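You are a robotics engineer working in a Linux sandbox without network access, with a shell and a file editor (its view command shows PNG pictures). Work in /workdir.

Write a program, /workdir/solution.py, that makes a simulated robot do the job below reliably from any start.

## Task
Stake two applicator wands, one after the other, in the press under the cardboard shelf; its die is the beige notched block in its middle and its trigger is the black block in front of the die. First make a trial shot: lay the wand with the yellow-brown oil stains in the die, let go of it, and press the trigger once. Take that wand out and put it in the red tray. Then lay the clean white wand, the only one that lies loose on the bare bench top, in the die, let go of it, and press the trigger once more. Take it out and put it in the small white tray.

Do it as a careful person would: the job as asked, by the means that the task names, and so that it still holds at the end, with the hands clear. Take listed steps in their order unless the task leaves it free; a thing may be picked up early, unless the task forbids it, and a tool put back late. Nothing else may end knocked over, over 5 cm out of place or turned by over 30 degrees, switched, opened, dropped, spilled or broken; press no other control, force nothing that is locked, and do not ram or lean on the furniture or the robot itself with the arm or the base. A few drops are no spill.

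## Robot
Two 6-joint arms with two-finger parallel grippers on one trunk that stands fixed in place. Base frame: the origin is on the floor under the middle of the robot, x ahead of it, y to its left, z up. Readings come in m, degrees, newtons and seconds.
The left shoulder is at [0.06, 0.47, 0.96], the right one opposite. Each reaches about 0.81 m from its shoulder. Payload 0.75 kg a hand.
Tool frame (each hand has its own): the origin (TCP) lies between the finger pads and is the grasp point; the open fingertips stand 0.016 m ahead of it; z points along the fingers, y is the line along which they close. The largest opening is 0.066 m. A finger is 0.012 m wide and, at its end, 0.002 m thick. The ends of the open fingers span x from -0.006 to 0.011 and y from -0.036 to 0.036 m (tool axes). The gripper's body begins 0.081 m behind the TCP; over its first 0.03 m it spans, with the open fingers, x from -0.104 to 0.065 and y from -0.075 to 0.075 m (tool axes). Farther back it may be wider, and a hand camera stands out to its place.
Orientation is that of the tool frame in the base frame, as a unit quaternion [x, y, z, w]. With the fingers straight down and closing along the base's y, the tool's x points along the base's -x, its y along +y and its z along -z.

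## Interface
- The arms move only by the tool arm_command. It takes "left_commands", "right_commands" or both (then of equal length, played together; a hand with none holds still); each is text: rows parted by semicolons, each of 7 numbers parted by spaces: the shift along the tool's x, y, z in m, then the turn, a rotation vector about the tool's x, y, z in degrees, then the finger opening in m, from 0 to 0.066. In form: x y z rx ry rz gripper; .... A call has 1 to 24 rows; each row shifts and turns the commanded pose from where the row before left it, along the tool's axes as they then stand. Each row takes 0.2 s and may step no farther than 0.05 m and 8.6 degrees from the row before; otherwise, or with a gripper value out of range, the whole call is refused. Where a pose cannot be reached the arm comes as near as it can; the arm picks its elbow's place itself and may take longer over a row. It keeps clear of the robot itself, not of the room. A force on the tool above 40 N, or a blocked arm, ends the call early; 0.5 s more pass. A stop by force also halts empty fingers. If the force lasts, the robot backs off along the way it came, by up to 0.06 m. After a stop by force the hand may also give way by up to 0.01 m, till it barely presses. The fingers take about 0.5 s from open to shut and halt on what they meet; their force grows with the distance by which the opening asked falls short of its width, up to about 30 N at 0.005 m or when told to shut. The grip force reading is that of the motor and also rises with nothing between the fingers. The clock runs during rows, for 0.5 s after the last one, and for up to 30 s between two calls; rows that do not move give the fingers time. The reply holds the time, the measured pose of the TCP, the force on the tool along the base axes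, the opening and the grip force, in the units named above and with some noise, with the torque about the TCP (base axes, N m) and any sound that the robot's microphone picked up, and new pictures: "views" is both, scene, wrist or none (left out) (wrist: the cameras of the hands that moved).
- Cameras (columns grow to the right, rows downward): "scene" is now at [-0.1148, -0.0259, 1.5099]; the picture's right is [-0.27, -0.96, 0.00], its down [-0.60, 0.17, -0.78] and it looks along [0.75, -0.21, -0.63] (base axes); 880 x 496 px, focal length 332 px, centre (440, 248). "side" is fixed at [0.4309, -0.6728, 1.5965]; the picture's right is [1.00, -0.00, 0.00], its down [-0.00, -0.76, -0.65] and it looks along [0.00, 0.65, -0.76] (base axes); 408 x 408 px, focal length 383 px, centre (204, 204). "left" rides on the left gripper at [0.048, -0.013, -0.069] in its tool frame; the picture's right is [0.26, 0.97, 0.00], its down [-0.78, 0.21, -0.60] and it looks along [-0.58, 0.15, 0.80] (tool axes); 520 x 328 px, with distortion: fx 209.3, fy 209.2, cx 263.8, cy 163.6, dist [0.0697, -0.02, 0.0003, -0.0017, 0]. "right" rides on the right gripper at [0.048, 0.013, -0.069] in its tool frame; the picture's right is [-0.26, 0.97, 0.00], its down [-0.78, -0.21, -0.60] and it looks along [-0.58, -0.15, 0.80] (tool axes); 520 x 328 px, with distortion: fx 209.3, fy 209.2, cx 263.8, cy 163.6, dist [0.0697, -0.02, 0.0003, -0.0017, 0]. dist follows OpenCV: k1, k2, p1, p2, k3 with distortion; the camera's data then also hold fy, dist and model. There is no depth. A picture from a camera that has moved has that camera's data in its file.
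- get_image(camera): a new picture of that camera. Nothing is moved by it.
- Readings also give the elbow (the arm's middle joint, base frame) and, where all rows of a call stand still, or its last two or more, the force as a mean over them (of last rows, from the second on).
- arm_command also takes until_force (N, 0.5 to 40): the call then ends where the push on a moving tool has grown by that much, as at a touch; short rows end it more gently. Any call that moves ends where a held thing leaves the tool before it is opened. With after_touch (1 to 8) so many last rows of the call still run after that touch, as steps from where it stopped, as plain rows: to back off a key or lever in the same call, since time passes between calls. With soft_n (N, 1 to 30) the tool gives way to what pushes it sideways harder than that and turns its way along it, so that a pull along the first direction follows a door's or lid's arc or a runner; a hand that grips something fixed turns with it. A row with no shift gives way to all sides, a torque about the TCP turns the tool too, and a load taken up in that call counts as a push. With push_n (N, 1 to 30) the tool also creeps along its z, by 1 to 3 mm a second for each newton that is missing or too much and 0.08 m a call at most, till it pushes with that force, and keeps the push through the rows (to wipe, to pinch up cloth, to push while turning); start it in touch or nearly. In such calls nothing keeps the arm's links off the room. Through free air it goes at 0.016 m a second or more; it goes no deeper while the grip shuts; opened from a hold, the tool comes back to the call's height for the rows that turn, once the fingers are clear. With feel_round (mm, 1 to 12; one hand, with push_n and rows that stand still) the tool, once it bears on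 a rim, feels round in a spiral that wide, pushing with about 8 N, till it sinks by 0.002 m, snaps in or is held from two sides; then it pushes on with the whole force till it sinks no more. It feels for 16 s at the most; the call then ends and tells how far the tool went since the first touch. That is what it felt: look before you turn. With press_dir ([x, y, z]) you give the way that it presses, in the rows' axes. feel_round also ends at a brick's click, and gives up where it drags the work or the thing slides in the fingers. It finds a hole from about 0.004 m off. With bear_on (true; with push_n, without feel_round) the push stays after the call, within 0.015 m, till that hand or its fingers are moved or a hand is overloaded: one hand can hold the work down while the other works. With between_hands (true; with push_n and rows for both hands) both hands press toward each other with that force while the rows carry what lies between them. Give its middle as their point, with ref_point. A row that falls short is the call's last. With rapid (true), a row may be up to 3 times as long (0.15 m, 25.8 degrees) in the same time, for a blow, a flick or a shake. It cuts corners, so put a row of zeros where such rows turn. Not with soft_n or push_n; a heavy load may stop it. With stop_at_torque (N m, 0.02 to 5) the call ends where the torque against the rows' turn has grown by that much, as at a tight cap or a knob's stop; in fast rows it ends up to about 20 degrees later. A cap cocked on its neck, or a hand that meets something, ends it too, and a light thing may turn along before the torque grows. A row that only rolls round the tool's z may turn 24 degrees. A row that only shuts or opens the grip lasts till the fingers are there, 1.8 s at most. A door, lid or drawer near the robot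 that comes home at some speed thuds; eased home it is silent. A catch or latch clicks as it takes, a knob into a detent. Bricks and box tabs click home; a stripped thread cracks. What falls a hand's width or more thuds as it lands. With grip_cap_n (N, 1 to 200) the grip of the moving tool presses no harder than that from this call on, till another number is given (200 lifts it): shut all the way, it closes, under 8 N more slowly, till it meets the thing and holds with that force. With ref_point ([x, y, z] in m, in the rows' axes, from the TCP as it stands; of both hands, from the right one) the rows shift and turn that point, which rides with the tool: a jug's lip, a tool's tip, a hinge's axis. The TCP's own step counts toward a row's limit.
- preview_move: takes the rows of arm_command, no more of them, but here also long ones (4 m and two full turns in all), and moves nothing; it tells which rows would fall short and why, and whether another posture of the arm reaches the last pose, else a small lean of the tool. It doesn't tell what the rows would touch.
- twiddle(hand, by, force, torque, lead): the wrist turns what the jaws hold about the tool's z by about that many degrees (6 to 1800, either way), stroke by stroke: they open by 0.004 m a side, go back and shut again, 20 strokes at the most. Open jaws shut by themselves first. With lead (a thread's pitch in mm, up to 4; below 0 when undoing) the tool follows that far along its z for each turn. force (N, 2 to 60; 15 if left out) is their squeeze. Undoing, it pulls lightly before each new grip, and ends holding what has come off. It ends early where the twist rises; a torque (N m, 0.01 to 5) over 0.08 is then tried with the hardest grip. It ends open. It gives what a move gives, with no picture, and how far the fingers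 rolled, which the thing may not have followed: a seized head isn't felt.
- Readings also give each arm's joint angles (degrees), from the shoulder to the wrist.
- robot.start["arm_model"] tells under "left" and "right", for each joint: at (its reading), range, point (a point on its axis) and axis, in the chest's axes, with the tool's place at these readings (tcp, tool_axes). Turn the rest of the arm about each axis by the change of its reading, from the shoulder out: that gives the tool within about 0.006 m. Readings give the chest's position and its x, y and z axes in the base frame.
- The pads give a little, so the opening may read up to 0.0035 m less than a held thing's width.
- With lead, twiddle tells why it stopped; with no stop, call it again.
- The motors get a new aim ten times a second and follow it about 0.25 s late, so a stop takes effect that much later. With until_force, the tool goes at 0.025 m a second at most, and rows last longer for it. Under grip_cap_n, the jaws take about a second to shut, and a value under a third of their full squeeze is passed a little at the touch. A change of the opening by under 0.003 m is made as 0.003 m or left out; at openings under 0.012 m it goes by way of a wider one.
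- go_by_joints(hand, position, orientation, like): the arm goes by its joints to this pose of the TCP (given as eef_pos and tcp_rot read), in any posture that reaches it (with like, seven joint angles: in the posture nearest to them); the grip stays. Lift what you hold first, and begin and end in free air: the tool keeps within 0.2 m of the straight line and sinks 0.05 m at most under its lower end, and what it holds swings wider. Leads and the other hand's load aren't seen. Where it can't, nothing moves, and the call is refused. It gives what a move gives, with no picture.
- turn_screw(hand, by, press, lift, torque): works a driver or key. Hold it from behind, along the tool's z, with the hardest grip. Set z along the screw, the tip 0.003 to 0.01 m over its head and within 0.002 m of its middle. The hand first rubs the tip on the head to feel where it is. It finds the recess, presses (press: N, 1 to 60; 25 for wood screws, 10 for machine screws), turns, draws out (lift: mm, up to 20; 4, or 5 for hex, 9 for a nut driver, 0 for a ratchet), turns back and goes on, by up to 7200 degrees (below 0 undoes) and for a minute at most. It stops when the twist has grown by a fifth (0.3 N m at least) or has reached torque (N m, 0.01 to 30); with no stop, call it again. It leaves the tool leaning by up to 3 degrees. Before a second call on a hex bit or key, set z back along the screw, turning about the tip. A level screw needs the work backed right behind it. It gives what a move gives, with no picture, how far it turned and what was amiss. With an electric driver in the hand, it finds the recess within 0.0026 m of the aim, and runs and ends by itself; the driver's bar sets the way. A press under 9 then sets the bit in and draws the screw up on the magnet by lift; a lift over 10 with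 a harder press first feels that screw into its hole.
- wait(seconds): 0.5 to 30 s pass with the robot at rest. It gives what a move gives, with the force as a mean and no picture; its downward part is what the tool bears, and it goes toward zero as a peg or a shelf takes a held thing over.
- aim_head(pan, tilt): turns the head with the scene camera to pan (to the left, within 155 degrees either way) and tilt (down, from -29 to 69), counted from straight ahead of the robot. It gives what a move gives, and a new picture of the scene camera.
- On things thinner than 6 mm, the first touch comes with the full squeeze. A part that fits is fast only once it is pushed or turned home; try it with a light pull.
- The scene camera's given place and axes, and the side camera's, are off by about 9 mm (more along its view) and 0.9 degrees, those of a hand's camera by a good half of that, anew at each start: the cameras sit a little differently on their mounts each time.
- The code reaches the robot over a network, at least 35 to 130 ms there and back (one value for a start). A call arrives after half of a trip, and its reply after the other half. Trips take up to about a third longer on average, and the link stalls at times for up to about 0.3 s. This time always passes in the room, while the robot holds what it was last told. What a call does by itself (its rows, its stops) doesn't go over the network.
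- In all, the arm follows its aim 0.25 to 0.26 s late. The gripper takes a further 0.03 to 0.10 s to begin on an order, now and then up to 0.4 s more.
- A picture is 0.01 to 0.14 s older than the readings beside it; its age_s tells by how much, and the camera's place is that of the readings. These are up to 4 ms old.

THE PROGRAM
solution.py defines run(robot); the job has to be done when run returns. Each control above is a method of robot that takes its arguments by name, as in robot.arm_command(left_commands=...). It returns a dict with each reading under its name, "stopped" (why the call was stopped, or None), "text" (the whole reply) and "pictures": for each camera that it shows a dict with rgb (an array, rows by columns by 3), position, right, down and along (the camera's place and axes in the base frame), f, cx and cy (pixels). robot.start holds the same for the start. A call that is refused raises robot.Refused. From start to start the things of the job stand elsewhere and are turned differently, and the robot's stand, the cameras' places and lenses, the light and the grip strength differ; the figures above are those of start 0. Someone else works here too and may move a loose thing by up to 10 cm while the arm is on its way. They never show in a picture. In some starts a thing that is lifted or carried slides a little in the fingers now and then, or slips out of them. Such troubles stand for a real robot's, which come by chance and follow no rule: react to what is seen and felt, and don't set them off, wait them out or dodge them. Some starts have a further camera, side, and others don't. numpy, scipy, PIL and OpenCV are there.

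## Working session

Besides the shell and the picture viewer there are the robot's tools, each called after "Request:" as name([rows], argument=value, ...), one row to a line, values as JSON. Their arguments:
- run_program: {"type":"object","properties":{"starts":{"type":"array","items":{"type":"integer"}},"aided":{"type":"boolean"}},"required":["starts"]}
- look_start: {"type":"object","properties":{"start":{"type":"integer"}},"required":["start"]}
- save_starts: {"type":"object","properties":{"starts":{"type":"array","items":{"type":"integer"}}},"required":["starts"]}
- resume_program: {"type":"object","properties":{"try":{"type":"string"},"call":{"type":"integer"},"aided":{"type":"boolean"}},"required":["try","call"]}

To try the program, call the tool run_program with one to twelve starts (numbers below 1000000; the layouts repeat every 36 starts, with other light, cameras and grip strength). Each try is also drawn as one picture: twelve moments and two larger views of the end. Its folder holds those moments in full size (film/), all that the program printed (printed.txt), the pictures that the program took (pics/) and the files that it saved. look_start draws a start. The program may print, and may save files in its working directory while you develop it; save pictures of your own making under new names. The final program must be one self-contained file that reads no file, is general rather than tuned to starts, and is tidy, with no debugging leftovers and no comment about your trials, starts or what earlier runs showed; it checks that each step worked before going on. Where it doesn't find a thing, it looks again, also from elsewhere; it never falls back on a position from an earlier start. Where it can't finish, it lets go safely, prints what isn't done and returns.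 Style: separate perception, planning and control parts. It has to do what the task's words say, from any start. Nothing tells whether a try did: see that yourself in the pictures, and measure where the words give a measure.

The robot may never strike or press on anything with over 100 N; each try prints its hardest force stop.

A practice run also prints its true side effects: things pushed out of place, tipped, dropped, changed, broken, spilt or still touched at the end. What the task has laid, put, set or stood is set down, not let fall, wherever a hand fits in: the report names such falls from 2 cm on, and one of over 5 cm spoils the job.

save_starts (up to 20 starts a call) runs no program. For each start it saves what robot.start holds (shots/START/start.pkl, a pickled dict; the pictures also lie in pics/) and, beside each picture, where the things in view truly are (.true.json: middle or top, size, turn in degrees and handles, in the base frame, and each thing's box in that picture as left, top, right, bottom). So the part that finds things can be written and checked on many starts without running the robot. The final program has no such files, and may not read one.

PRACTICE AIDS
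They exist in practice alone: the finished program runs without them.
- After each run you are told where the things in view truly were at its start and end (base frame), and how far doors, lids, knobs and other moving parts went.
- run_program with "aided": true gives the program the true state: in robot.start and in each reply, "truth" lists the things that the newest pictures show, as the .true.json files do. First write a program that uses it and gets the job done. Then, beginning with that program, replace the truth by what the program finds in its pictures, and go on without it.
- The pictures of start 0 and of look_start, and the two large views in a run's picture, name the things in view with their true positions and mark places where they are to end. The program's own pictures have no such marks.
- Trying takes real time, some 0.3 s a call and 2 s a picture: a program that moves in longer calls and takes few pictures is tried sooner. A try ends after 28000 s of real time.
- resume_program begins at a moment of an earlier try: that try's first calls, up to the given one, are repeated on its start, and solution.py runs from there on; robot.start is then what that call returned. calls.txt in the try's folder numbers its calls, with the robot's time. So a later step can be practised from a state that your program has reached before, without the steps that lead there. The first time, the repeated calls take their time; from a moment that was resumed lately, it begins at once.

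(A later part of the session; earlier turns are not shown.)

```bash
cd /workdir; cat src/3_planning*; cat t41.py
```

```text
# ======================================================================================
# Planning: grips, stances and routes that the arm reaches with room to spare
# ======================================================================================
HAND_BODY = MM * np.array([[-20, 24, -75, 75, -103, -79], [24, 42, -46, 46, -102, -79],
                           [42, 66, -26, 26, -101, -77], [-125, -20, -27, 27, -140, -96],
                           [-40, 30, -33, 33, -230, -103]])
JOINT_RANGE = DEG * np.array([[-170, -85, 17, -170, 12, -171], [170, 78, 150, 170, 122, 171]])
EASY_ELBOW = 36 * DEG  # a straighter arm moves jerkily and misreads forces

# In the die the stem lies in the notch, the tip at the back stop and the cap on the trigger.
LAID = shift(BACK_STOP[0] - WAND_TIP, 0, TRIGGER[5] + CAP_RADIUS)
BUTTON = np.array([-11 * MM, -24 * MM, TRIGGER[5]])  # where the trigger is free beside the cap
GRIP_DEPTH = 4.5 * MM                                # of the fingertips below the cap's axis
GRIP_GAP = 26 * MM                                   # the fingers' opening round a cap
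SET_GAP = 2.5 * MM                                   # under a wand when it is let go
HOVER = 45 * MM
UP = np.array([0.0, 0.0, 1.0])


def skin(box, spacing=15 * MM):
    """Points on the faces of a box."""
    ranges = box.reshape(3, 2)
    points = np.array(list(itertools.product(*(np.linspace(a, b, 2 + int((b - a) / spacing))
                                               for a, b in ranges))))
    return points[(points[..., None] == ranges).any((1, 2))]


HAND_SKIN = np.vstack([skin(box) for box in HAND_BODY])
WAND_SKIN = np.vstack(WAND.hulls())


@functools.lru_cache(maxsize=None)
def hand_points(opening):
    """Points on the hand, each with a margin that grows with its distance from the fingertips."""
    backs = MM * np.array([0, 3, 6, 10, 15, 20, 27, 35, 45, 55, 65, 80])
    fingers = np.vstack(FingerShape(opening).hulls(backs))
    fingers[:, 1] = fingers[:, 1].clip(-opening / 2 - 26 * MM, opening / 2 + 26 * MM)
    points = np.vstack([fingers, HAND_SKIN])
    return points, 0.08 * norm(points[:, [0, 2]] - (0, FINGER_END), axis=1)


def distances(points, pose, boxes, most=40 * MM):
    """How far each point is from the nearest box (below zero inside one)."""
    local = transform(inv(pose), points)
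    boxes = boxes[((boxes[:, 0::2] < local.max(0) + most) & (boxes[:, 1::2] > local.min(0) - most)).all(1)]
    outside = np.maximum(boxes[:, 0::2] - local[:, None], local[:, None] - boxes[:, 1::2])
    return (norm(outside.clip(0), axis=2) + outside.max(2).clip(max=0)).min(1, initial=most)


def tray_boxes(tray):
    (x, y), (u, v) = tray.half, tray.half - 5 * MM
    return np.array([[u, x, -y, y, 0, tray.level], [-x, -u, -y, y, 0, tray.level],
                     [-x, x, v, y, 0, tray.level], [-x, x, -y, -v, 0, tray.level],
                     [-x, x, -y, y, 0, TRAY_FLOOR]])


def spare_in(tray, place, wand):
    """How far a wand is within a tray's rim."""
    return (tray.half - np.abs(transform(inv(place) @ wand, WAND_SKIN)[:, :2])).min()


def in_die(wand, behind=12 * MM):
    """Whether a wand lies in the notch, at most that far behind the back stop."""
    return (LAID[0, 3] - wand[0, 3] < behind and abs(transform(wand, (40 * MM, 0, 0))[1]) < 2.5 * MM
            and abs(heading(wand)) < 7 * DEG and abs(dip_of(wand)) < 3 * DEG)


def hold_of(pitch, reverse=False, depth=GRIP_DEPTH):
    """A wand's pose in the tool when its cap is taken with the fingers leaning by pitch."""
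    turn = attitude(0, pitch)
    spot = np.array([6 * MM * np.sin(pitch), 0, np.ptp(FINGER_SPAN) / 2 * abs(np.sin(pitch)) - depth])
    return inv(frame(rot_z(np.pi * reverse)) @ frame(turn, spot - turn @ (np.mean(FINGER_SPAN), 0, FINGER_END)))


def resting(spot, dip, height):
    """A wand's pose at a spot with its tip dipped and its lowest point at this height."""
    wand = level(spot) @ frame(rot_y(dip))
    return shift(z=height - transform(wand, WAND_SKIN)[:, 2].min()) @ wand


def lying(wand, dip):
    """The pose of a wand at this spot and dip when its cap rests on what is under it."""
    wand = level(wand) @ frame(rot_y(dip))
    return shift(z=floor_under(wand[:3, 3]) - transform(wand, WAND.hulls()[0])[:, 2].min()) @ wand


def way_out(tool):
    """The shift, for each unit of height, that draws open fingers straight off a cap."""
    way = UP - tool[:3, 1] * tool[2, 1]
    return way / way[2]


def way_back(tool):
    """The shift, for each unit of height, that draws the hand back along its fingers."""
    return tool[:3, 2] / tool[2, 2]


def backed(tool, height, way=UP):
    return shift(*way * height) @ tool


def within_range(joints, grace=0.0):
    return bool(((joints > JOINT_RANGE[0] - grace) & (joints < JOINT_RANGE[1] + grace)).all())


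class Planner:
    """Plans for one arm. All poses are in the station frame."""

    def __init__(self, estimator):
        self.estimator = estimator
        self.outward = 1 if estimator.side == "left" else -1
        self.obstacles = {"workplace": (np.eye(4), WORKPLACE)}

    def reaches(self, tool):
        return within_range(self.estimator.joints(tool))

    def room(self, points, margins=0.0):
        return min((distances(points, *obstacle) - margins).min() for obstacle in self.obstacles.values())

    def hand_room(self, tool, opening=GRIP_GAP):
        points, margins = hand_points(round(opening, 3))
        return self.room(transform(tool, points), margins)

    def room_to_work(self, tool, least, ways):
        """The room for coming to this pose and leaving it by these ways; -1 unless over the least."""
        stages = [(tool, GRIP_GAP), (backed(tool, HOVER, ways[-1]), WIDE_OPEN),
                  (backed(tool, HOVER / 2, ways[0]), GRIP_GAP), (backed(tool, HOVER, ways[0]), GRIP_GAP)]
        room, first = 1.0, self.estimator.joints(tool)
        for pose, opening in stages:
            joints = self.estimator.joints(pose)
            if not within_range(joints) or np.abs(joints - first).max() > 60 * DEG:
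                return -1.0
            room = min(room, self.hand_room(pose, opening))
            if room <= least:
                return -1.0
        return room

    def easiest(self, tools):
        """The first of these poses that leaves the elbow well bent, else the best of them."""
        options = []
        for tool in tools:
            options.append((self.estimator.joints(tool)[2], tool))
            if options[-1][0] > EASY_ELBOW:
                break
        return max(options, key=lambda option: option[0], default=(0, None))[1]

    def stance(self, wand, hold, least_room=0.0, most_roll=30):
        """The tool's pose with little roll round a wand at which it can come down and rise again."""
        tools = (wand @ frame(rot_x(roll * DEG)) @ inv(hold)
                 for roll in sorted(range(-most_roll, most_roll + 1, 2), key=abs))
        return self.easiest(tool for tool in tools if self.room_to_work(tool, least_room, (UP, way_out(tool))) > -1)

    def die_pitches(self):
        """The leans of the fingers with which this arm reaches the die best."""
        costs = {}
        for pitch in DEG * np.array([35, 30, 40, 25, 20]):
            tool = self.stance(LAID, hold_of(pitch), -8 * MM)
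            if tool is not None:
                costs[pitch] = max(abs(tool[2, 1]), 0.1) + max(EASY_ELBOW - self.estimator.joints(tool)[2], 0)
        return [pitch for pitch, cost in costs.items() if cost < min(costs.values()) + 0.07]

    def laying_stance(self, hold):
        """The tool's pose for letting a wand go in the die, with the fingers clear of the trigger."""
        tool = self.stance(resting(LAID, 2 * DEG, TRIGGER[5] + SET_GAP), hold, -6 * MM)
        return None if tool is None else backed(tool, max(1.5 * MM - self.hand_room(tool), 0))

    def taking_hold(self, wand):
        """The deepest hold on a wand in the die that keeps the fingers clear of the trigger."""
        for depth in GRIP_DEPTH - MM * np.arange(4):
            hold = hold_of(self.die_pitches()[0], depth=depth)
            tool = self.stance(wand, hold, -6 * MM)
            if tool is not None and self.hand_room(tool) > 2.5 * MM:
                break
        return hold

    def trigger_stance(self):
        """The tool's pose with its shut fingers touching the trigger beside the cap."""
        corner = shift(-FINGER_SPAN[0], 0, -FINGER_END)
        return self.easiest(frame(attitude(0, 30 * DEG, -self.outward * roll * DEG), BUTTON) @ corner
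                            for roll in range(4, 31, 2))

    def holds_for(self, wand, pitches, reverses=(False,)):
        """Those of the holds with which a loose wand can be taken."""
        holds = [hold_of(pitch, reverse) for pitch in pitches for reverse in reverses]
        return [hold for hold in holds if self.stance(wand, hold, most_roll=12) is not None]

    def all_holds(self, wand):
        return self.holds_for(wand, DEG * np.array([10, 20, 0, -10, 30, 40, -20]), (False, True))

    def set_down(self, wand, holds):
        """One of the holds and a pose for letting a wand go where it can be taken anew for the die."""
        die_hold = hold_of(self.die_pitches()[0])
        for spot in self.bench_spots(wand):
            if self.stance(spot, die_hold, 3 * MM, 0) is not None:
                for dip, hold in itertools.product((0, -10, -20), holds):
                    pose = resting(spot, dip * DEG, SET_GAP)
                    if self.stance(pose, hold, 3 * MM, 8) is not None:
                        return hold, pose
        return None

    def bench_spots(self, wand):
        """Poses for a wand on the free bench beside the press, the handiest first."""
        spots = [frame(rot_z(turn * DEG), (x, self.outward * y, CAP_RADIUS)) for turn in range(-75, 76, 15)
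                 for x in (-0.025, -0.015, -0.005, 0.01, 0.025) for y in np.arange(0.27, 0.45, 0.015)]
        spots = [spot for spot in spots if self.room(transform(shift(z=0.018) @ spot, WAND_SKIN)) > 17 * MM]

        def cost(spot):
            after_rolling = spot[0, 3] - 0.04 * abs(spot[1, 0])
            return norm(spot[:2, 3] - wand[:2, 3]) + 0.03 * abs(heading(spot)) + 4 * max(-0.025 - after_rolling, 0)

        return sorted(spots, key=cost)

    def tray_stance(self, tray, place, hold):
        """The tool's pose for laying a held wand down in a tray: low, level, central and with room."""
        options = []
        for dip, turn, ahead, aside in itertools.product(
                (0, 10, 20), range(0, 360, 10), (-40, -32, -24, -12), (0, -8, 8, -16, 16)):
            spot = place @ frame(rot_z(turn * DEG)) @ shift(ahead * MM, aside * MM)
            wand = resting(spot, dip * DEG, TRAY_FLOOR + SET_GAP)
            spare = spare_in(tray, place, wand)
            if spare > 8 * MM:
                cost = 0.4 * dip + max(20 - spare / MM, 0) + 3 * abs(heading(wand))
                options += [(cost + 0.2 * abs(roll) + lift, wand, roll, lift)
                            for roll in range(-24, 25, 8) for lift in ((0, 9) if dip == 0 else (0,))]
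        best_cost, best = 60, None
        for cost, wand, roll, lift in sorted(options, key=lambda option: option[0]):
            if cost > best_cost:
                break
            tool = backed(wand @ frame(rot_x(roll * DEG)) @ inv(hold), lift * MM)
            cost += 10 * (self.outward * self.estimator.joints(tool)[5] < 0)  # the wrist must unwind
            least = max(5 - (best_cost - cost) / 3, -1)
            room = self.room_to_work(tool, least * MM, (way_back(tool),)) if least < 5 and tool[2, 2] < -0.5 else -1
            if room > -1:
                best_cost, best = cost + 3 * max(5 - room / MM, 0), tool
        return best

    def side_stands(self, wand, tool):
        """Two poses that are rolled from this one to either side round a wand."""
        def rolled(angles):
            return [wand @ frame(rot_x(angle * DEG)) @ inv(wand) @ tool for angle in angles]

        spin, least = self.estimator.joints(tool)[5], min(self.hand_room(tool, WIDE_OPEN), 6 * MM)
        return [next((stand for stand in rolled(sign * np.array([16, 12, 8, 4]))
                      if self.reaches(stand) and abs(self.estimator.joints(stand)[5] - spin) < np.pi
                      and self.hand_room(stand, WIDE_OPEN) >= least), tool) for sign in (1, -1)]

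    def segment(self, start, goal, stride=0.025):
        """Poses on a straight line if the joints allow it, else on the arc that they make together."""
        first, last = self.estimator.joints(start), self.estimator.joints(goal)
        count = int(max(norm(goal[:3, 3] - start[:3, 3]) / stride, np.abs(last - first).max() / (8 * DEG))) + 1
        arc = [self.estimator.tool(joints) for joints in np.linspace(first, last, count + 1)[1:]]
        line = [frame(pose[:3, :3], point)
                for pose, point in zip(arc, np.linspace(start[:3, 3], goal[:3, 3], count + 1)[1:])]
        joints = np.array([first] + [self.estimator.joints(pose) for pose in line])
        smooth = np.abs(np.diff(joints, axis=0)).max() < 25 * DEG and within_range(joints[1:-1], 3 * DEG)
        return line if smooth else arc

    def route(self, start, goal, opening, hold=None):
        """A way through free air: straight if that has room, else over raised and drawn back poses."""
        def room(tool):
            wand_room = 1.0 if hold is None else self.room(transform(tool @ hold, WAND_SKIN))
            return min(self.hand_room(tool, opening), wand_room)

        def shortfall(tool):
            wanted = min(12 * MM, *(gap + 0.2 * norm(tool[:3, 3] - end[:3, 3]) - 4 * MM for gap, end in ends))
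            return (wanted - room(tool)) / max(wanted, 6 * MM)

        def raised(tool, height, limit=1.0):
            return frame(tool[:3, :3], (min(tool[0, 3], limit), tool[1, 3], max(tool[2, 3], height)))

        ends = [(room(start), start), (room(goal), goal)]
        best = (1.0, None)
        heights, limits = (0.0, 0.095, 0.11, 0.14, 0.18, 0.24), (1.0, -0.02, -0.035, -0.05)
        for height, limit in [*itertools.product(heights, limits), *itertools.product(heights, (-0.09,))]:
            corners = [start, raised(start, height), raised(start, height, limit),
                       raised(goal, height, limit), raised(goal, height), goal]
            path = [pose for leg in zip(corners, corners[1:]) if not np.allclose(*leg)
                    for pose in self.segment(*leg)] or [goal]
            if within_range(np.array([self.estimator.joints(pose) for pose in path]), 4 * DEG):
                best = min(best, (max(map(shortfall, path)), path), key=lambda option: option[0])
                if best[0] <= 0:
                    break
        return best[1]
from dv import *
name,L,org,T=next(logs(sys.argv[1])); R=eval(sys.argv[2]); side=sys.argv[3]
for e in L:
    if 'r' in e and e['n'] in R:
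        r=e['r']; t=tr(r,'middle press trigger'); w=tr(r,'oil-stained wand' if side=='right' else 'applicator wand'); pins=[{k:v for k,v in p.items() if k not in('name','box','centre','size','top','yaw','tilt')} for p in r.get('truth',[]) if p['name']=='staking pin']
        ms=[k[:-9] for k in e['args'] if k.endswith('_commands')][0]
        print(e['n'],ms,'t%.1f'%r['time'],(np.array(r[ms+'_eef_pos'])*1000).round(1),np.round(r[ms+'_contact_force']),'gap%.0f'%(1000*r[ms+'_opening']),t and {k:v for k,v in t.items() if k not in('name','box','centre','size','top','yaw','tilt')},w and ((np.array(w['centre'])-org)*1000).round(),'CLICK' if 'click' in r['text'] else '')
```

```bash
cd /workdir; cat src/2_perception*
```

```text
# ======================================================================================
# Perception: outlines of known shapes are fitted to the edges in the hand cameras' pictures
# ======================================================================================
def along(start, end, spacing):
    """Points on a straight edge, without its ends, each with the edge's direction."""
    start, run = np.array(start), np.subtract(end, start)
    count = max(2, int(norm(run) / spacing))
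    share = (np.arange(count) + 1) / (count + 1)
    return np.c_[start + np.outer(share, run), np.tile(run / norm(run), (count, 1))]


class Shape:
    """A thing's edges as an eye sees them, and how they show in a picture."""
    contrast = 10.0  # the slope of a clear edge
    tolerance = 0.8  # how many pixels an edge may be off
    signed = False   # whether each edge has its brighter side on its right
    level = 0.0      # the height of the plane in which the shape is searched for


class BlockShape(Shape):
    """A body made of boxes."""

    def __init__(self, boxes):
        self.low, self.high = boxes[:, 0::2], boxes[:, 1::2]
        self.level = np.median(self.high[:, 2])
        edges = []
        for box, axis in itertools.product(boxes.reshape(-1, 3, 2), range(3)):
            across = [a for a in range(3) if a != axis]
            sides = list(itertools.product((0, 1), repeat=2))
            probes = np.zeros((4, 3))
            probes[:, across] = (np.array(sides) - 0.5) * 0.2 * MM
            for side in sides:
                ends = box.T.copy()
                ends[:, across] = box[across, side]
                edge = along(*ends, np.ptp(box, axis=1).min() / 15 + MM)
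                near = edge[:, None, None, :3] + probes[:, None]
                filled = ((near > self.low) & (near < self.high)).all(3).any(2).sum(1)
                edges.append(edge[filled % 2 == 1])
        self.all_edges = np.vstack(edges)

    def edges(self, eye):
        points = self.all_edges[:, None, :3]
        cuts = np.array([self.low + 2e-5 - points, self.high - 2e-5 - points]) / (eye - points)
        enter, leave = cuts.min(0).max(2), cuts.max(0).min(2)
        return self.all_edges[~((enter < leave) & (leave > 0)).any(1)]


class WandShape(Shape):
    """A cup-like cap with a thin stem and a pointed tip. The outline has the wand on its left."""
    contrast = 4.5

    def edges(self, eye):
        facing, distance = np.arctan2(eye[2], eye[1]), np.hypot(eye[1], eye[2])

        def surface(x, radius, turn):
            return x, radius * np.cos(facing + turn), radius * np.sin(facing + turn)

        def outline(profile):
            lines = []
            for sign, piece in itertools.product((1, -1), zip(profile, profile[1:])):
                ends = [surface(x, r, sign * np.arccos(min(r / distance, 1))) for x, r in piece]
                lines.append(along(*ends[::sign], 1.5 * MM))
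            return np.vstack(lines)

        edges = [outline([(-CAP_HALF + MM, CAP_RADIUS), (CAP_HALF, CAP_RADIUS)])]
        for x in (-CAP_HALF, CAP_HALF):
            whole = eye[0] / x > 1
            turns = np.arange(-175, 180, 10) * DEG if whole else np.arange(-65, 70, 10) * DEG
            rim = np.array([surface(x, CAP_RADIUS, t) + surface(0, -np.sign(x), t + np.pi / 2) for t in turns])
            edges.append(rim[np.abs(turns) < 155 * DEG] if x > 0 else rim)
        stem = outline(STEM_PROFILE)
        edges.append(stem[stem[:, 0] > CAP_HALF + max(CAP_HALF - eye[0], 0) * CAP_RADIUS / distance])
        edges.append(np.tile(surface(WAND_TIP, 0, 0) + surface(0, 1, np.pi / 2), (3, 1)))
        return np.vstack(edges)

    @staticmethod
    def hulls():
        """Clouds of points round the cap and round the stem."""
        ring = np.array([(0, np.cos(t), np.sin(t)) for t in np.arange(0, 360, 30) * DEG])
        cap = [ring * CAP_RADIUS + (x, 0, 0) for x in (-CAP_HALF, 0, CAP_HALF)]
        stem = [ring[::3] * np.interp(x, *STEM_PROFILE.T) + (x, 0, 0)
                for x in np.linspace(CAP_HALF, WAND_TIP, 12)]
        return [np.vstack(cap), np.vstack(stem)]


class TrayShape(Shape):
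    """An open tray, known by its rim: by the outer edge, or by both edges if the rim is bright."""
    contrast = 5.0
    tolerance = 1.3

    def __init__(self, name, length, width, height, bright):
        self.name, self.half, self.level, self.signed = name, np.array([length, width]) / 2, height, bright
        sides = []
        for inset, sense in [(0.1 * MM, -1), (3 * MM, 1)][:1 + bright]:
            corners = [np.r_[(self.half - inset) * corner, height]
                       for corner in ((1, 1), (-1, 1), (-1, -1), (1, -1))[::sense]]
            sides += [along(corners[k - 1], corners[k], 4 * MM)[2:-2] for k in range(4)]
        self.rim = np.vstack(sides)

    def edges(self, eye):
        return self.rim


class FingerShape(Shape):
    """The two fingers at some opening, in the tool frame."""
    contrast = 8.0
    level = FINGER_END

    def __init__(self, opening):
        self.opening = opening

    def corner(self, upper, outer, back):
        """A corner of the cross section of the finger on the +y side, that far from its end."""
        y = FINGER_THICKNESS + FINGER_SWELL * back if outer else FINGER_GAPE * back
        return np.array([FINGER_SPAN[upper] + FINGER_FLARE[upper] * back, self.opening / 2 + y,
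                         FINGER_END - back])

    def edges(self, eye):
        one = np.vstack([along(self.corner(1, 1, 0), self.corner(1, 1, 28 * MM), MM),
                         along(self.corner(1, 0, 0), self.corner(0, 0, 0), MM / 2),
                         along(self.corner(0, 0, 0), self.corner(0, 0, 35 * MM), MM)])
        return np.vstack([one, one * (1, -1, 1, 1, -1, 1)])

    def hulls(self, backs=(0, 20 * MM, 40 * MM, 60 * MM)):
        one = np.array([self.corner(*k) for k in itertools.product((0, 1), (0, 1), backs)])
        return [one, one * (1, -1, 1)]


BRIGHT_AND_YELLOW = np.array([[0.4, 2.4], [0.4, 1.2], [0.4, -3.6]])
PRESS = BlockShape(np.vstack([DIE, TRIGGER, BACK_STOP, BRACKETS]))
WAND = WandShape()
RED_TRAY = TrayShape("red tray", 0.150, 0.110, 0.035, bright=False)
WHITE_TRAY = TrayShape("white tray", 0.125, 0.080, 0.020, bright=True)


def in_sight(shape, eye):
    """A shape's edge points as an eye sees them, thinned out where they look crowded."""
    edges = shape.edges(eye)
    rays = edges[:, :3] - eye
    spread = norm(np.cross(rays, edges[:, 3:]), axis=1) / norm(rays, axis=1)
    return edges[np.diff(np.floor(np.cumsum(np.minimum(spread * 1.2, 1))), prepend=0) > 0]


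def flatten(shape, rotation, eye, cell):
    """Some edge points of a turned shape, with the cells and normals (as complex numbers)
    at which the eye sees them against the shape's level plane."""
    edges = in_sight(shape, eye @ rotation)
    edges = edges[::1 + len(edges) // 130]
    flat = []
    for points in (edges[:, :3], edges[:, :3] + 1e-4 * edges[:, 3:]):
        rays = points @ rotation.T - eye
        flat.append((eye + rays * ((shape.level - eye[2]) / rays[:, 2:]))[:, :2] / cell)
    normals = np.exp(1j * np.angle((flat[1] - flat[0]) @ (1j, -1)))
    return edges, flat[0].clip(-250, 250).round().astype(int), np.complex64(normals)


def edge_match(edges, slopes):
    """How well the picture's slopes (by edge point, place and colour) lie across an outline."""
    return (slopes.real ** 2 - slopes.imag ** 2).mean(0).sum(1)


def wand_match(edges, slopes):
    """How well both a cap and a stem stand out on all sides, as brighter, yellower or darker."""
    slopes = np.concatenate([slopes, -slopes[..., :1]], 2)
    inward = slopes.real - np.abs(slopes.imag)

    def stands_out(*parts):
        means = np.array([inward[part].sum(0) / max(part.sum(), 1) for part in parts])
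        return (0.8 * means.min(0) + 0.2 * means.mean(0)).max(1).clip(0)

    x, lengthwise, side = edges[:, 0], np.abs(edges[:, 3]) > 0.5, edges[:, 3] > 0
    cap, stem = lengthwise & (x < CAP_HALF), lengthwise & (x > CAP_HALF) & (x < 50 * MM)
    rear = ~lengthwise & (x < 0) & (edges[:, 2] > 0)
    return np.sqrt(stands_out(cap & side, cap & ~side, rear) * stands_out(stem & side, stem & ~side))


def spread(extent, step):
    """Values from -extent to extent, about a step apart."""
    count = round(extent / step)
    return np.linspace(-extent, extent, 2 * count + 1) if count else np.zeros(1)


def gradients(image, blur):
    smooth = cv2.GaussianBlur(image.astype(np.float32), (0, 0), blur)
    return cv2.Sobel(smooth, -1, 1, 0) / 8, cv2.Sobel(smooth, -1, 0, 1) / 8


def sample(image, pixels):
    pixels = pixels.astype(np.float32)
    return cv2.remap(image, pixels[..., 0], pixels[..., 1], cv2.INTER_CUBIC,
                     borderMode=cv2.BORDER_REPLICATE)


class View:
    """A hand camera's picture with the readings that go with it. Poses here are the camera's."""

    def __init__(self, reply, side):
        data = reply["pictures"][side]
        self.rgb = np.asarray(data["rgb"])
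        self.focal = np.array([data["f"], data.get("fy", data["f"])])
        self.centre = np.array([data["cx"], data["cy"]])
        self.lens = data.get("dist", np.zeros(5))
        self.joints = inverse(side, read_pose(reply, side))
        self.fingers = FingerShape(reply[side + "_opening"])
        self.slopes = gradients(self.rgb @ BRIGHT_AND_YELLOW, 1.0)
        self.uncover()

    def project(self, points):
        x, y = np.moveaxis(points[..., :2] / np.maximum(points[..., 2:], MM), -1, 0).clip(-4, 4)
        k1, k2, p1, p2 = self.lens[:4]
        r2 = np.minimum(x * x + y * y, 3)
        gain = 1 + r2 * (k1 + r2 * k2)
        return np.stack([x * gain + 2 * p1 * x * y + p2 * (r2 + 2 * x * x),
                         y * gain + 2 * p2 * x * y + p1 * (r2 + 2 * y * y)], -1) * self.focal + self.centre

    def uncover(self):
        self.hidden = np.zeros(self.rgb.shape[:2], np.uint8)

    def cover(self, shape, pose):
        """Leave out what this shape hides."""
        for hull in shape.hulls():
            outline = cv2.convexHull(self.project(transform(pose, hull)).round().astype(np.int32))
            cv2.fillConvexPoly(self.hidden, outline, 1)
            cv2.polylines(self.hidden, [outline], True, 1, 5)

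    def shows(self, points, unhidden=True):
        pixels = self.project(points).round().astype(int)
        inside = ((pixels > 2) & (pixels < np.subtract(self.rgb.shape[1::-1], 3))).all(-1)
        return inside & ~(unhidden & self.hidden[pixels[..., 1] * inside, pixels[..., 0] * inside].astype(bool))

    def colours(self, points):
        return sample(self.rgb, self.project(points)[None])[0].astype(float)

    def outline(self, shape, pose):
        """A shape's edge points that are in sight, their pixels, and the normals there."""
        edges = in_sight(shape, inv(pose)[:3, 3])
        edges = edges[self.shows(transform(pose, edges[:, :3]))]
        pixels = self.project(transform(pose, edges[:, :3]))
        runs = self.project(transform(pose, edges[:, :3] + 1e-4 * edges[:, 3:])) - pixels
        return edges[:, :3], pixels, runs[:, ::-1] * (-1, 1) / (norm(runs, axis=1)[:, None] + 1e-12)

    def share(self, shape, pose):
        """How much of a shape's outline is in the picture and not hidden."""
        return self.shows(transform(pose, in_sight(shape, inv(pose)[:3, 3])[:, :3])).mean()

    def snap(self, shape, pixels, normals, radius):
        """The picture's nearest clear edge along each normal, and how clear it is (0 to 1)."""
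        if not len(pixels):
            return pixels, np.zeros(0)
        steps = np.arange(-radius - 0.25, radius + 0.3, 0.25)
        lines = pixels[:, None] + normals[:, None] * steps[:, None]
        du, dv = (sample(slope, lines) for slope in self.slopes)
        nu, nv = normals.T[:, :, None, None]
        across, askew = du * nu + dv * nv, du * nv - dv * nu
        if shape.signed:
            across, askew = across[..., :1].clip(0), askew[..., :1]
        across, askew = norm(across, axis=2), norm(askew, axis=2)
        peak = (across[:, 1:-1] >= across[:, 2:]) & (across[:, 1:-1] > across[:, :-2])
        strength = np.pad(np.where(peak, (across - askew)[:, 1:-1], 0), ((0, 0), (1, 1)))
        best = np.argmax(np.minimum(strength, 2 * shape.contrast) * np.exp(-(steps / radius) ** 2), 1)
        rows = np.arange(len(pixels))
        return lines[rows, best], np.clip((strength[rows, best] - 1) / (shape.contrast - 1), 0, 1)

    def search(self, shape, pose, span, turns=(0.0,), lifts=(0.0,), count=1, match=edge_match,
               allowed=None):
        """The scores and poses of the best matches among shifts in the shape's plane, turns, lifts."""
        tiles = np.ceil(np.divide(span, 0.25 * norm(pose[:3, 3]))).astype(int)
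        half = np.divide(span, tiles)
        found = []
        for i, j, lift in itertools.product(*(range(1 - n, n, 2) for n in tiles), lifts):
            found += self._search_tile(shape, pose, np.r_[half * (i, j), lift], half, turns, match, allowed)
        chosen = []
        for score, place in sorted(found, key=lambda item: -item[0]):
            if len(chosen) < count and all(norm(place[:2, 3] - other[:2, 3]) > 10 * MM
                                           or place[:3, 0] @ other[:3, 0] < 0.8 for _, other in chosen):
                chosen.append((score, place))
        return [(score, pose @ place) for score, place in chosen]

    def _search_tile(self, shape, pose, middle, half, turns, match, allowed):
        """Slide the outline over a part of the picture that is redrawn as from above."""
        eye = inv(pose)[:3, 3] - middle
        if transform(pose, middle)[2] < 0.4 * norm(eye):
            return []
        cell = norm(eye) / self.focal[0]
        outlines = [flatten(shape, rot_z(turn), eye, cell) for turn in turns]
        rim = max(np.abs(cells).max() for _, cells, _ in outlines) + 1
        xs, ys = (np.arange(-n, n + 1) * cell for n in (half / cell + rim + 1).astype(int))
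        plane = np.stack(np.broadcast_arrays(xs, ys[:, None], shape.level), -1) + middle
        places = plane[rim:-rim:2, rim:-rim:2] - (0, 0, shape.level)
        usable = self.shows(transform(pose, places), False) & (allowed is None or allowed(places))
        if not usable.any():
            return []
        points = transform(pose, plane)
        dx, dy = gradients(sample(self.rgb, self.project(points)) @ BRIGHT_AND_YELLOW, 1.3)
        gain = self.shows(points)[..., None] / np.sqrt(dx * dx + dy * dy + 10)
        field = np.complex64((dx + 1j * dy) * gain)
        rows, columns = 2 * np.array(np.nonzero(usable)) + rim
        found = []
        for turn, (edge_points, cells, normals) in zip(turns, outlines):
            slopes = field[rows + cells[:, 1:], columns + cells[:, :1]] * normals.conj()[:, None, None]
            scores = match(edge_points, slopes)
            found.append((scores.max(), frame(rot_z(turn), places[usable][scores.argmax()])))
        return found


Fit = namedtuple("Fit", "quality state covariance anchors")
OFFSETS, SWAY, MOUNT, STATION, LYING, HELD = (slice(k, k + 6) for k in range(0, 36, 6))
SWAY_SPREAD = 0.25 * DEG


def best_of(fits):
    return max(fits, key=lambda fit: fit.quality, default=Fit(0.0, None, None, None))


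class Estimator:
    """A Kalman filter for one arm and what its camera sees.

    Its state holds the errors of the joint readings (a lasting part, and a sway that changes
    with the posture) and small corrections to four anchor poses: the camera's mount on the
    tool, the station in the base frame, a thing that lies in the station, and a held wand.
    """

    def __init__(self, side, start):
        self.side = side
        self.state, self.covariance = np.zeros(36), np.eye(36)
        self.covariance[OFFSETS, OFFSETS] = np.diag(np.array([1.2, 1.2, 1.2, 2.5, 2.5, 3.5]) * DEG) ** 2
        self.covariance[SWAY, SWAY] = np.eye(6) * SWAY_SPREAD ** 2
        self.anchors = {block.start: np.eye(4) for block in (MOUNT, STATION, LYING, HELD)}
        self.last_joints = inverse(side, read_pose(start, side))
        data = start["pictures"][side]
        axes = Rotation.from_matrix(np.array([data["right"], data["down"], data["along"]]).T)
        self.set(MOUNT, inv(read_pose(start, side)) @ frame(axes.as_matrix(), data["position"]),
                 (5, 5, 5, 0.4, 0.4, 0.4))

    def set(self, block, pose, spread):
        """Begin anew for one pose; the spread is in millimetres and degrees, in its own axes."""
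        self.anchors = {**self.anchors, block.start: pose}
        self.state, self.covariance = self.state.copy(), self.covariance.copy()
        self.state[block] = self.covariance[block] = self.covariance[:, block] = 0
        self.covariance[block, block] = np.diag(np.multiply(spread, [MM] * 3 + [DEG] * 3)) ** 2

    def pose(self, block, state=None):
        return self.anchors[block.start] @ nudge((self.state if state is None else state)[block])

    def tool(self, joints, state=None):
        """Where the tool truly is in the station at these joint readings."""
        state = self.state if state is None else state
        return inv(self.pose(STATION, state)) @ forward(self.side, joints + state[OFFSETS] + state[SWAY])

    def joints(self, tool):
        """The joint readings that put the tool at this pose in the station."""
        return inverse(self.side, self.pose(STATION) @ tool) - self.state[OFFSETS] - self.state[SWAY]

    def seen(self, view, block, state=None):
        """The pose in the camera of the fingers (MOUNT), the press (STATION) or a thing."""
        camera = self.pose(MOUNT, state)
        if block in (STATION, LYING):
            camera = self.tool(view.joints, state) @ camera
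        return inv(camera) @ self.pose(block, state) if block in (LYING, HELD) else inv(camera)

    def advance(self, view):
        """Let the sway fade with the way that the arm has come since the last picture."""
        keep = np.exp(-0.005 - norm(view.joints - self.last_joints) / (40 * DEG))
        fade = np.ones(36)
        fade[SWAY] = keep
        self.state, self.covariance = self.state * fade, self.covariance * np.outer(fade, fade)
        self.covariance[SWAY, SWAY] += np.eye(6) * (1 - keep ** 2) * SWAY_SPREAD ** 2
        self.last_joints = view.joints

    def fit(self, view, shape, block, guess=None):
        """Fit a shape's outline, from a guess of its pose in the camera. Nothing is kept yet."""
        state, prior = self.state.copy(), inv(self.covariance)
        free = np.eye(36)[block.start if block in (MOUNT, HELD) else 0:block.stop]
        for radius in ([] if guess is None else [0, 0]) + [5, 3, 2, 1.5, 1.5]:
            pose = self.seen(view, block, state) if radius else guess
            points, pixels, normals = view.outline(shape, pose)
            if len(points) < 20:
                return Fit(0.0, self.state, self.covariance, self.anchors)
            clear = np.ones(len(points))
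            if radius:
                pixels, clear = view.snap(shape, pixels, normals, radius)

            def misses(trial):
                found = view.project(transform(self.seen(view, block, trial), points))
                return ((found - pixels) * normals).sum(1)

            miss = misses(state)
            slopes = np.array([misses(state + step) - miss for step in free * 1e-6]).T @ free / 1e-6
            for _ in range(3):
                weight = clear / (1 + (miss / max(0.5, radius / 4)) ** 2) if radius else clear
                information = prior + slopes.T * weight @ slopes
                step = -np.linalg.solve(information, slopes.T @ (weight * miss) + prior @ (state - self.state))
                state, miss = state + step, miss + slopes @ step
        return Fit(np.mean(clear * (np.abs(miss) < shape.tolerance)), state, inv(information), self.anchors)

    def snapshot(self):
        return Fit(0.0, self.state, self.covariance, self.anchors)

    def keep(self, fit):
        _, self.state, self.covariance, self.anchors = fit


class Observer:
    """Finds and follows the things of the job in one hand's pictures. Poses are the station's."""

    def __init__(self, estimator):
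        self.estimator = estimator

    def match(self, view, shape, block, span, turn=0.0, lift=0.0):
        """The best fit of a shape near where it is expected."""
        estimator = self.estimator
        found = view.search(shape, estimator.seen(view, block), (span, span), spread(turn, 3 * DEG),
                            spread(lift, 4 * MM), 2, wand_match if shape is WAND else edge_match)
        return best_of(estimator.fit(view, shape, block, guess) for guess in [None] + [pose for _, pose in found])

    def accept(self, fit, least):
        if fit.quality > least:
            self.estimator.keep(fit)
        return fit.quality > least

    def take_in(self, view, holding):
        """Learn from a new picture where the fingers and a held wand are, and mask them."""
        estimator = self.estimator
        estimator.advance(view)
        if view.fingers.opening > WIDE_OPEN - 3 * MM:
            self.accept(self.match(view, view.fingers, MOUNT, 16 * MM, lift=16 * MM), 0.6)
        view.cover(view.fingers, estimator.seen(view, MOUNT))
        if holding:
            hold = estimator.pose(HELD)
            estimator.set(HELD, hold, (6, 0.5, 3, 0.1, 10, 2))
            slid = self.match(view, WAND, HELD, 12 * MM)
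            estimator.set(HELD, hold, (3, 0.3, 0.2, 0.1, 0.2, 1))
            firm = self.match(view, WAND, HELD, 6 * MM)
            if not self.accept(slid, max(firm.quality + 0.2, 0.6)):
                self.accept(firm, 0.4)
            view.cover(WAND, estimator.seen(view, HELD))

    def find_press(self, view, expected):
        """Search a wide area for the press. Tells whether the station has been found."""
        estimator = self.estimator
        estimator.set(STATION, expected, (100, 100, 5, 0.1, 0.1, 1))
        rough = view.search(PRESS, estimator.seen(view, STATION), (0.09, 0.13), spread(6 * DEG, 3 * DEG),
                            spread(0.02, 0.01), 6)
        fine = [view.search(PRESS, pose, (0.012, 0.012), spread(4 * DEG, 2 * DEG), spread(0.015, 0.005))
                for _, pose in rough]
        return self.accept(best_of(estimator.fit(view, PRESS, STATION, found[0][1]) for found in fine if found), 0.45)

    def follow_press(self, view, span, wand=None):
        """Fit the press anew, leaving out a wand that may lie in it."""
        hidden = view.hidden.copy()
        if wand is not None:
            view.cover(WAND, self.estimator.seen(view, STATION) @ wand)
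        found = self.accept(self.match(view, PRESS, STATION, span, lift=span / 2), 0.4)
        view.hidden = hidden
        return found

    def find_tray(self, view, tray, middle):
        """The pose of a tray that stands on the bench round this point, or None."""
        def on_bench(places):
            return np.all([floor_under(places + middle + (x, y, 0)) == 0
                           for x, y in itertools.product((-0.025, 0.025), repeat=2)], 0)

        camera, before = self.estimator.seen(view, STATION), self.estimator.snapshot()
        options = []
        for score, pose in view.search(tray, camera @ shift(*middle), (0.19, 0.19), spread(88 * DEG, 4 * DEG),
                                       count=4, allowed=on_bench):
            options.append((score * self.match_tray(view, tray, inv(camera) @ pose).quality, pose))
            self.estimator.keep(before)
        merit, pose = max(options, key=lambda option: option[0], default=(0, None))
        found = merit > 0.55 and view.share(tray, pose) > 0.7
        return self.follow_tray(view, tray, inv(camera) @ pose) if found else None

    def match_tray(self, view, tray, place):
        self.estimator.set(LYING, place, (10, 10, 2, 0.5, 0.5, 5))
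        return self.match(view, tray, LYING, 10 * MM, 3 * DEG)

    def follow_tray(self, view, tray, place):
        if not self.accept(self.match_tray(view, tray, place), 0.5):
            return None
        place = level(self.estimator.pose(LYING))
        return shift(z=-place[2, 3]) @ place

    def find_wand(self, view, middle, stained):
        """The pose of a stained or a clean wand that lies on the bench or the press, or None."""
        camera = self.estimator.seen(view, STATION)
        for floor in (0.0, BASE_PLATE[5], TRIGGER[5]):
            found = view.search(WAND, camera @ shift(*middle, floor + CAP_RADIUS), (0.11, 0.13),
                                np.arange(0, 360, 6) * DEG, count=4, match=wand_match,
                                allowed=lambda places: floor_under(places[..., :2] + middle) == floor)
            for score, pose in found:
                before = self.estimator.snapshot()
                wand = self.follow_wand(view, 6 * MM, 6 * DEG, inv(camera) @ pose, 0.68) if score > 0.3 else None
                if wand is not None and self.looks_like(view, stained):
                    return wand
                self.estimator.keep(before)
        return None

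    def follow_wand(self, view, span, turn=0.0, near=None, least=0.5):
        """The pose of the wand that was last seen, or of one that is roughly near a pose, or None."""
        if near is not None:
            self.estimator.set(LYING, near, (10, 10, 3, 0.1, 7, 10))
        found = self.accept(self.match(view, WAND, LYING, span, turn), least)
        return self.estimator.pose(LYING) if found else None

    def sight_wand(self, view, near):
        """A wand's rough pose and the normal of the plane through it and the camera, or None."""
        estimator, before = self.estimator, self.estimator.snapshot()
        camera = inv(estimator.seen(view, STATION))
        found = self.follow_wand(view, 25 * MM, 18 * DEG, near, 0.6)
        wand = camera @ estimator.seen(view, LYING)
        estimator.keep(before)
        return None if found is None else (found, np.cross(wand[:3, 3] - camera[:3, 3], wand[:3, 0]))

    def looks_like(self, view, stained):
        """Whether the wand last fitted may be the stained one, or the clean one, by its colour."""
        def yellowness(spots, percentile):
            colours = view.colours(transform(self.estimator.seen(view, LYING), MM * np.array(spots))) + 5
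            return np.percentile(np.log(colours[:, 0] / colours[:, 2]), percentile)

        body = [(x, y, 8) for x in range(-8, 9, 2) for y in (-5, -2, 2, 5)] + [(x, 0, 2) for x in range(14, 40)]
        ground = [(x, y, -9) for x in range(15, 60, 3) for y in (-14, -9, 9, 14)]
        tint = yellowness(body, 75) - yellowness(ground, 35)
        return tint > 0.07 if stained else tint < 0.11
```

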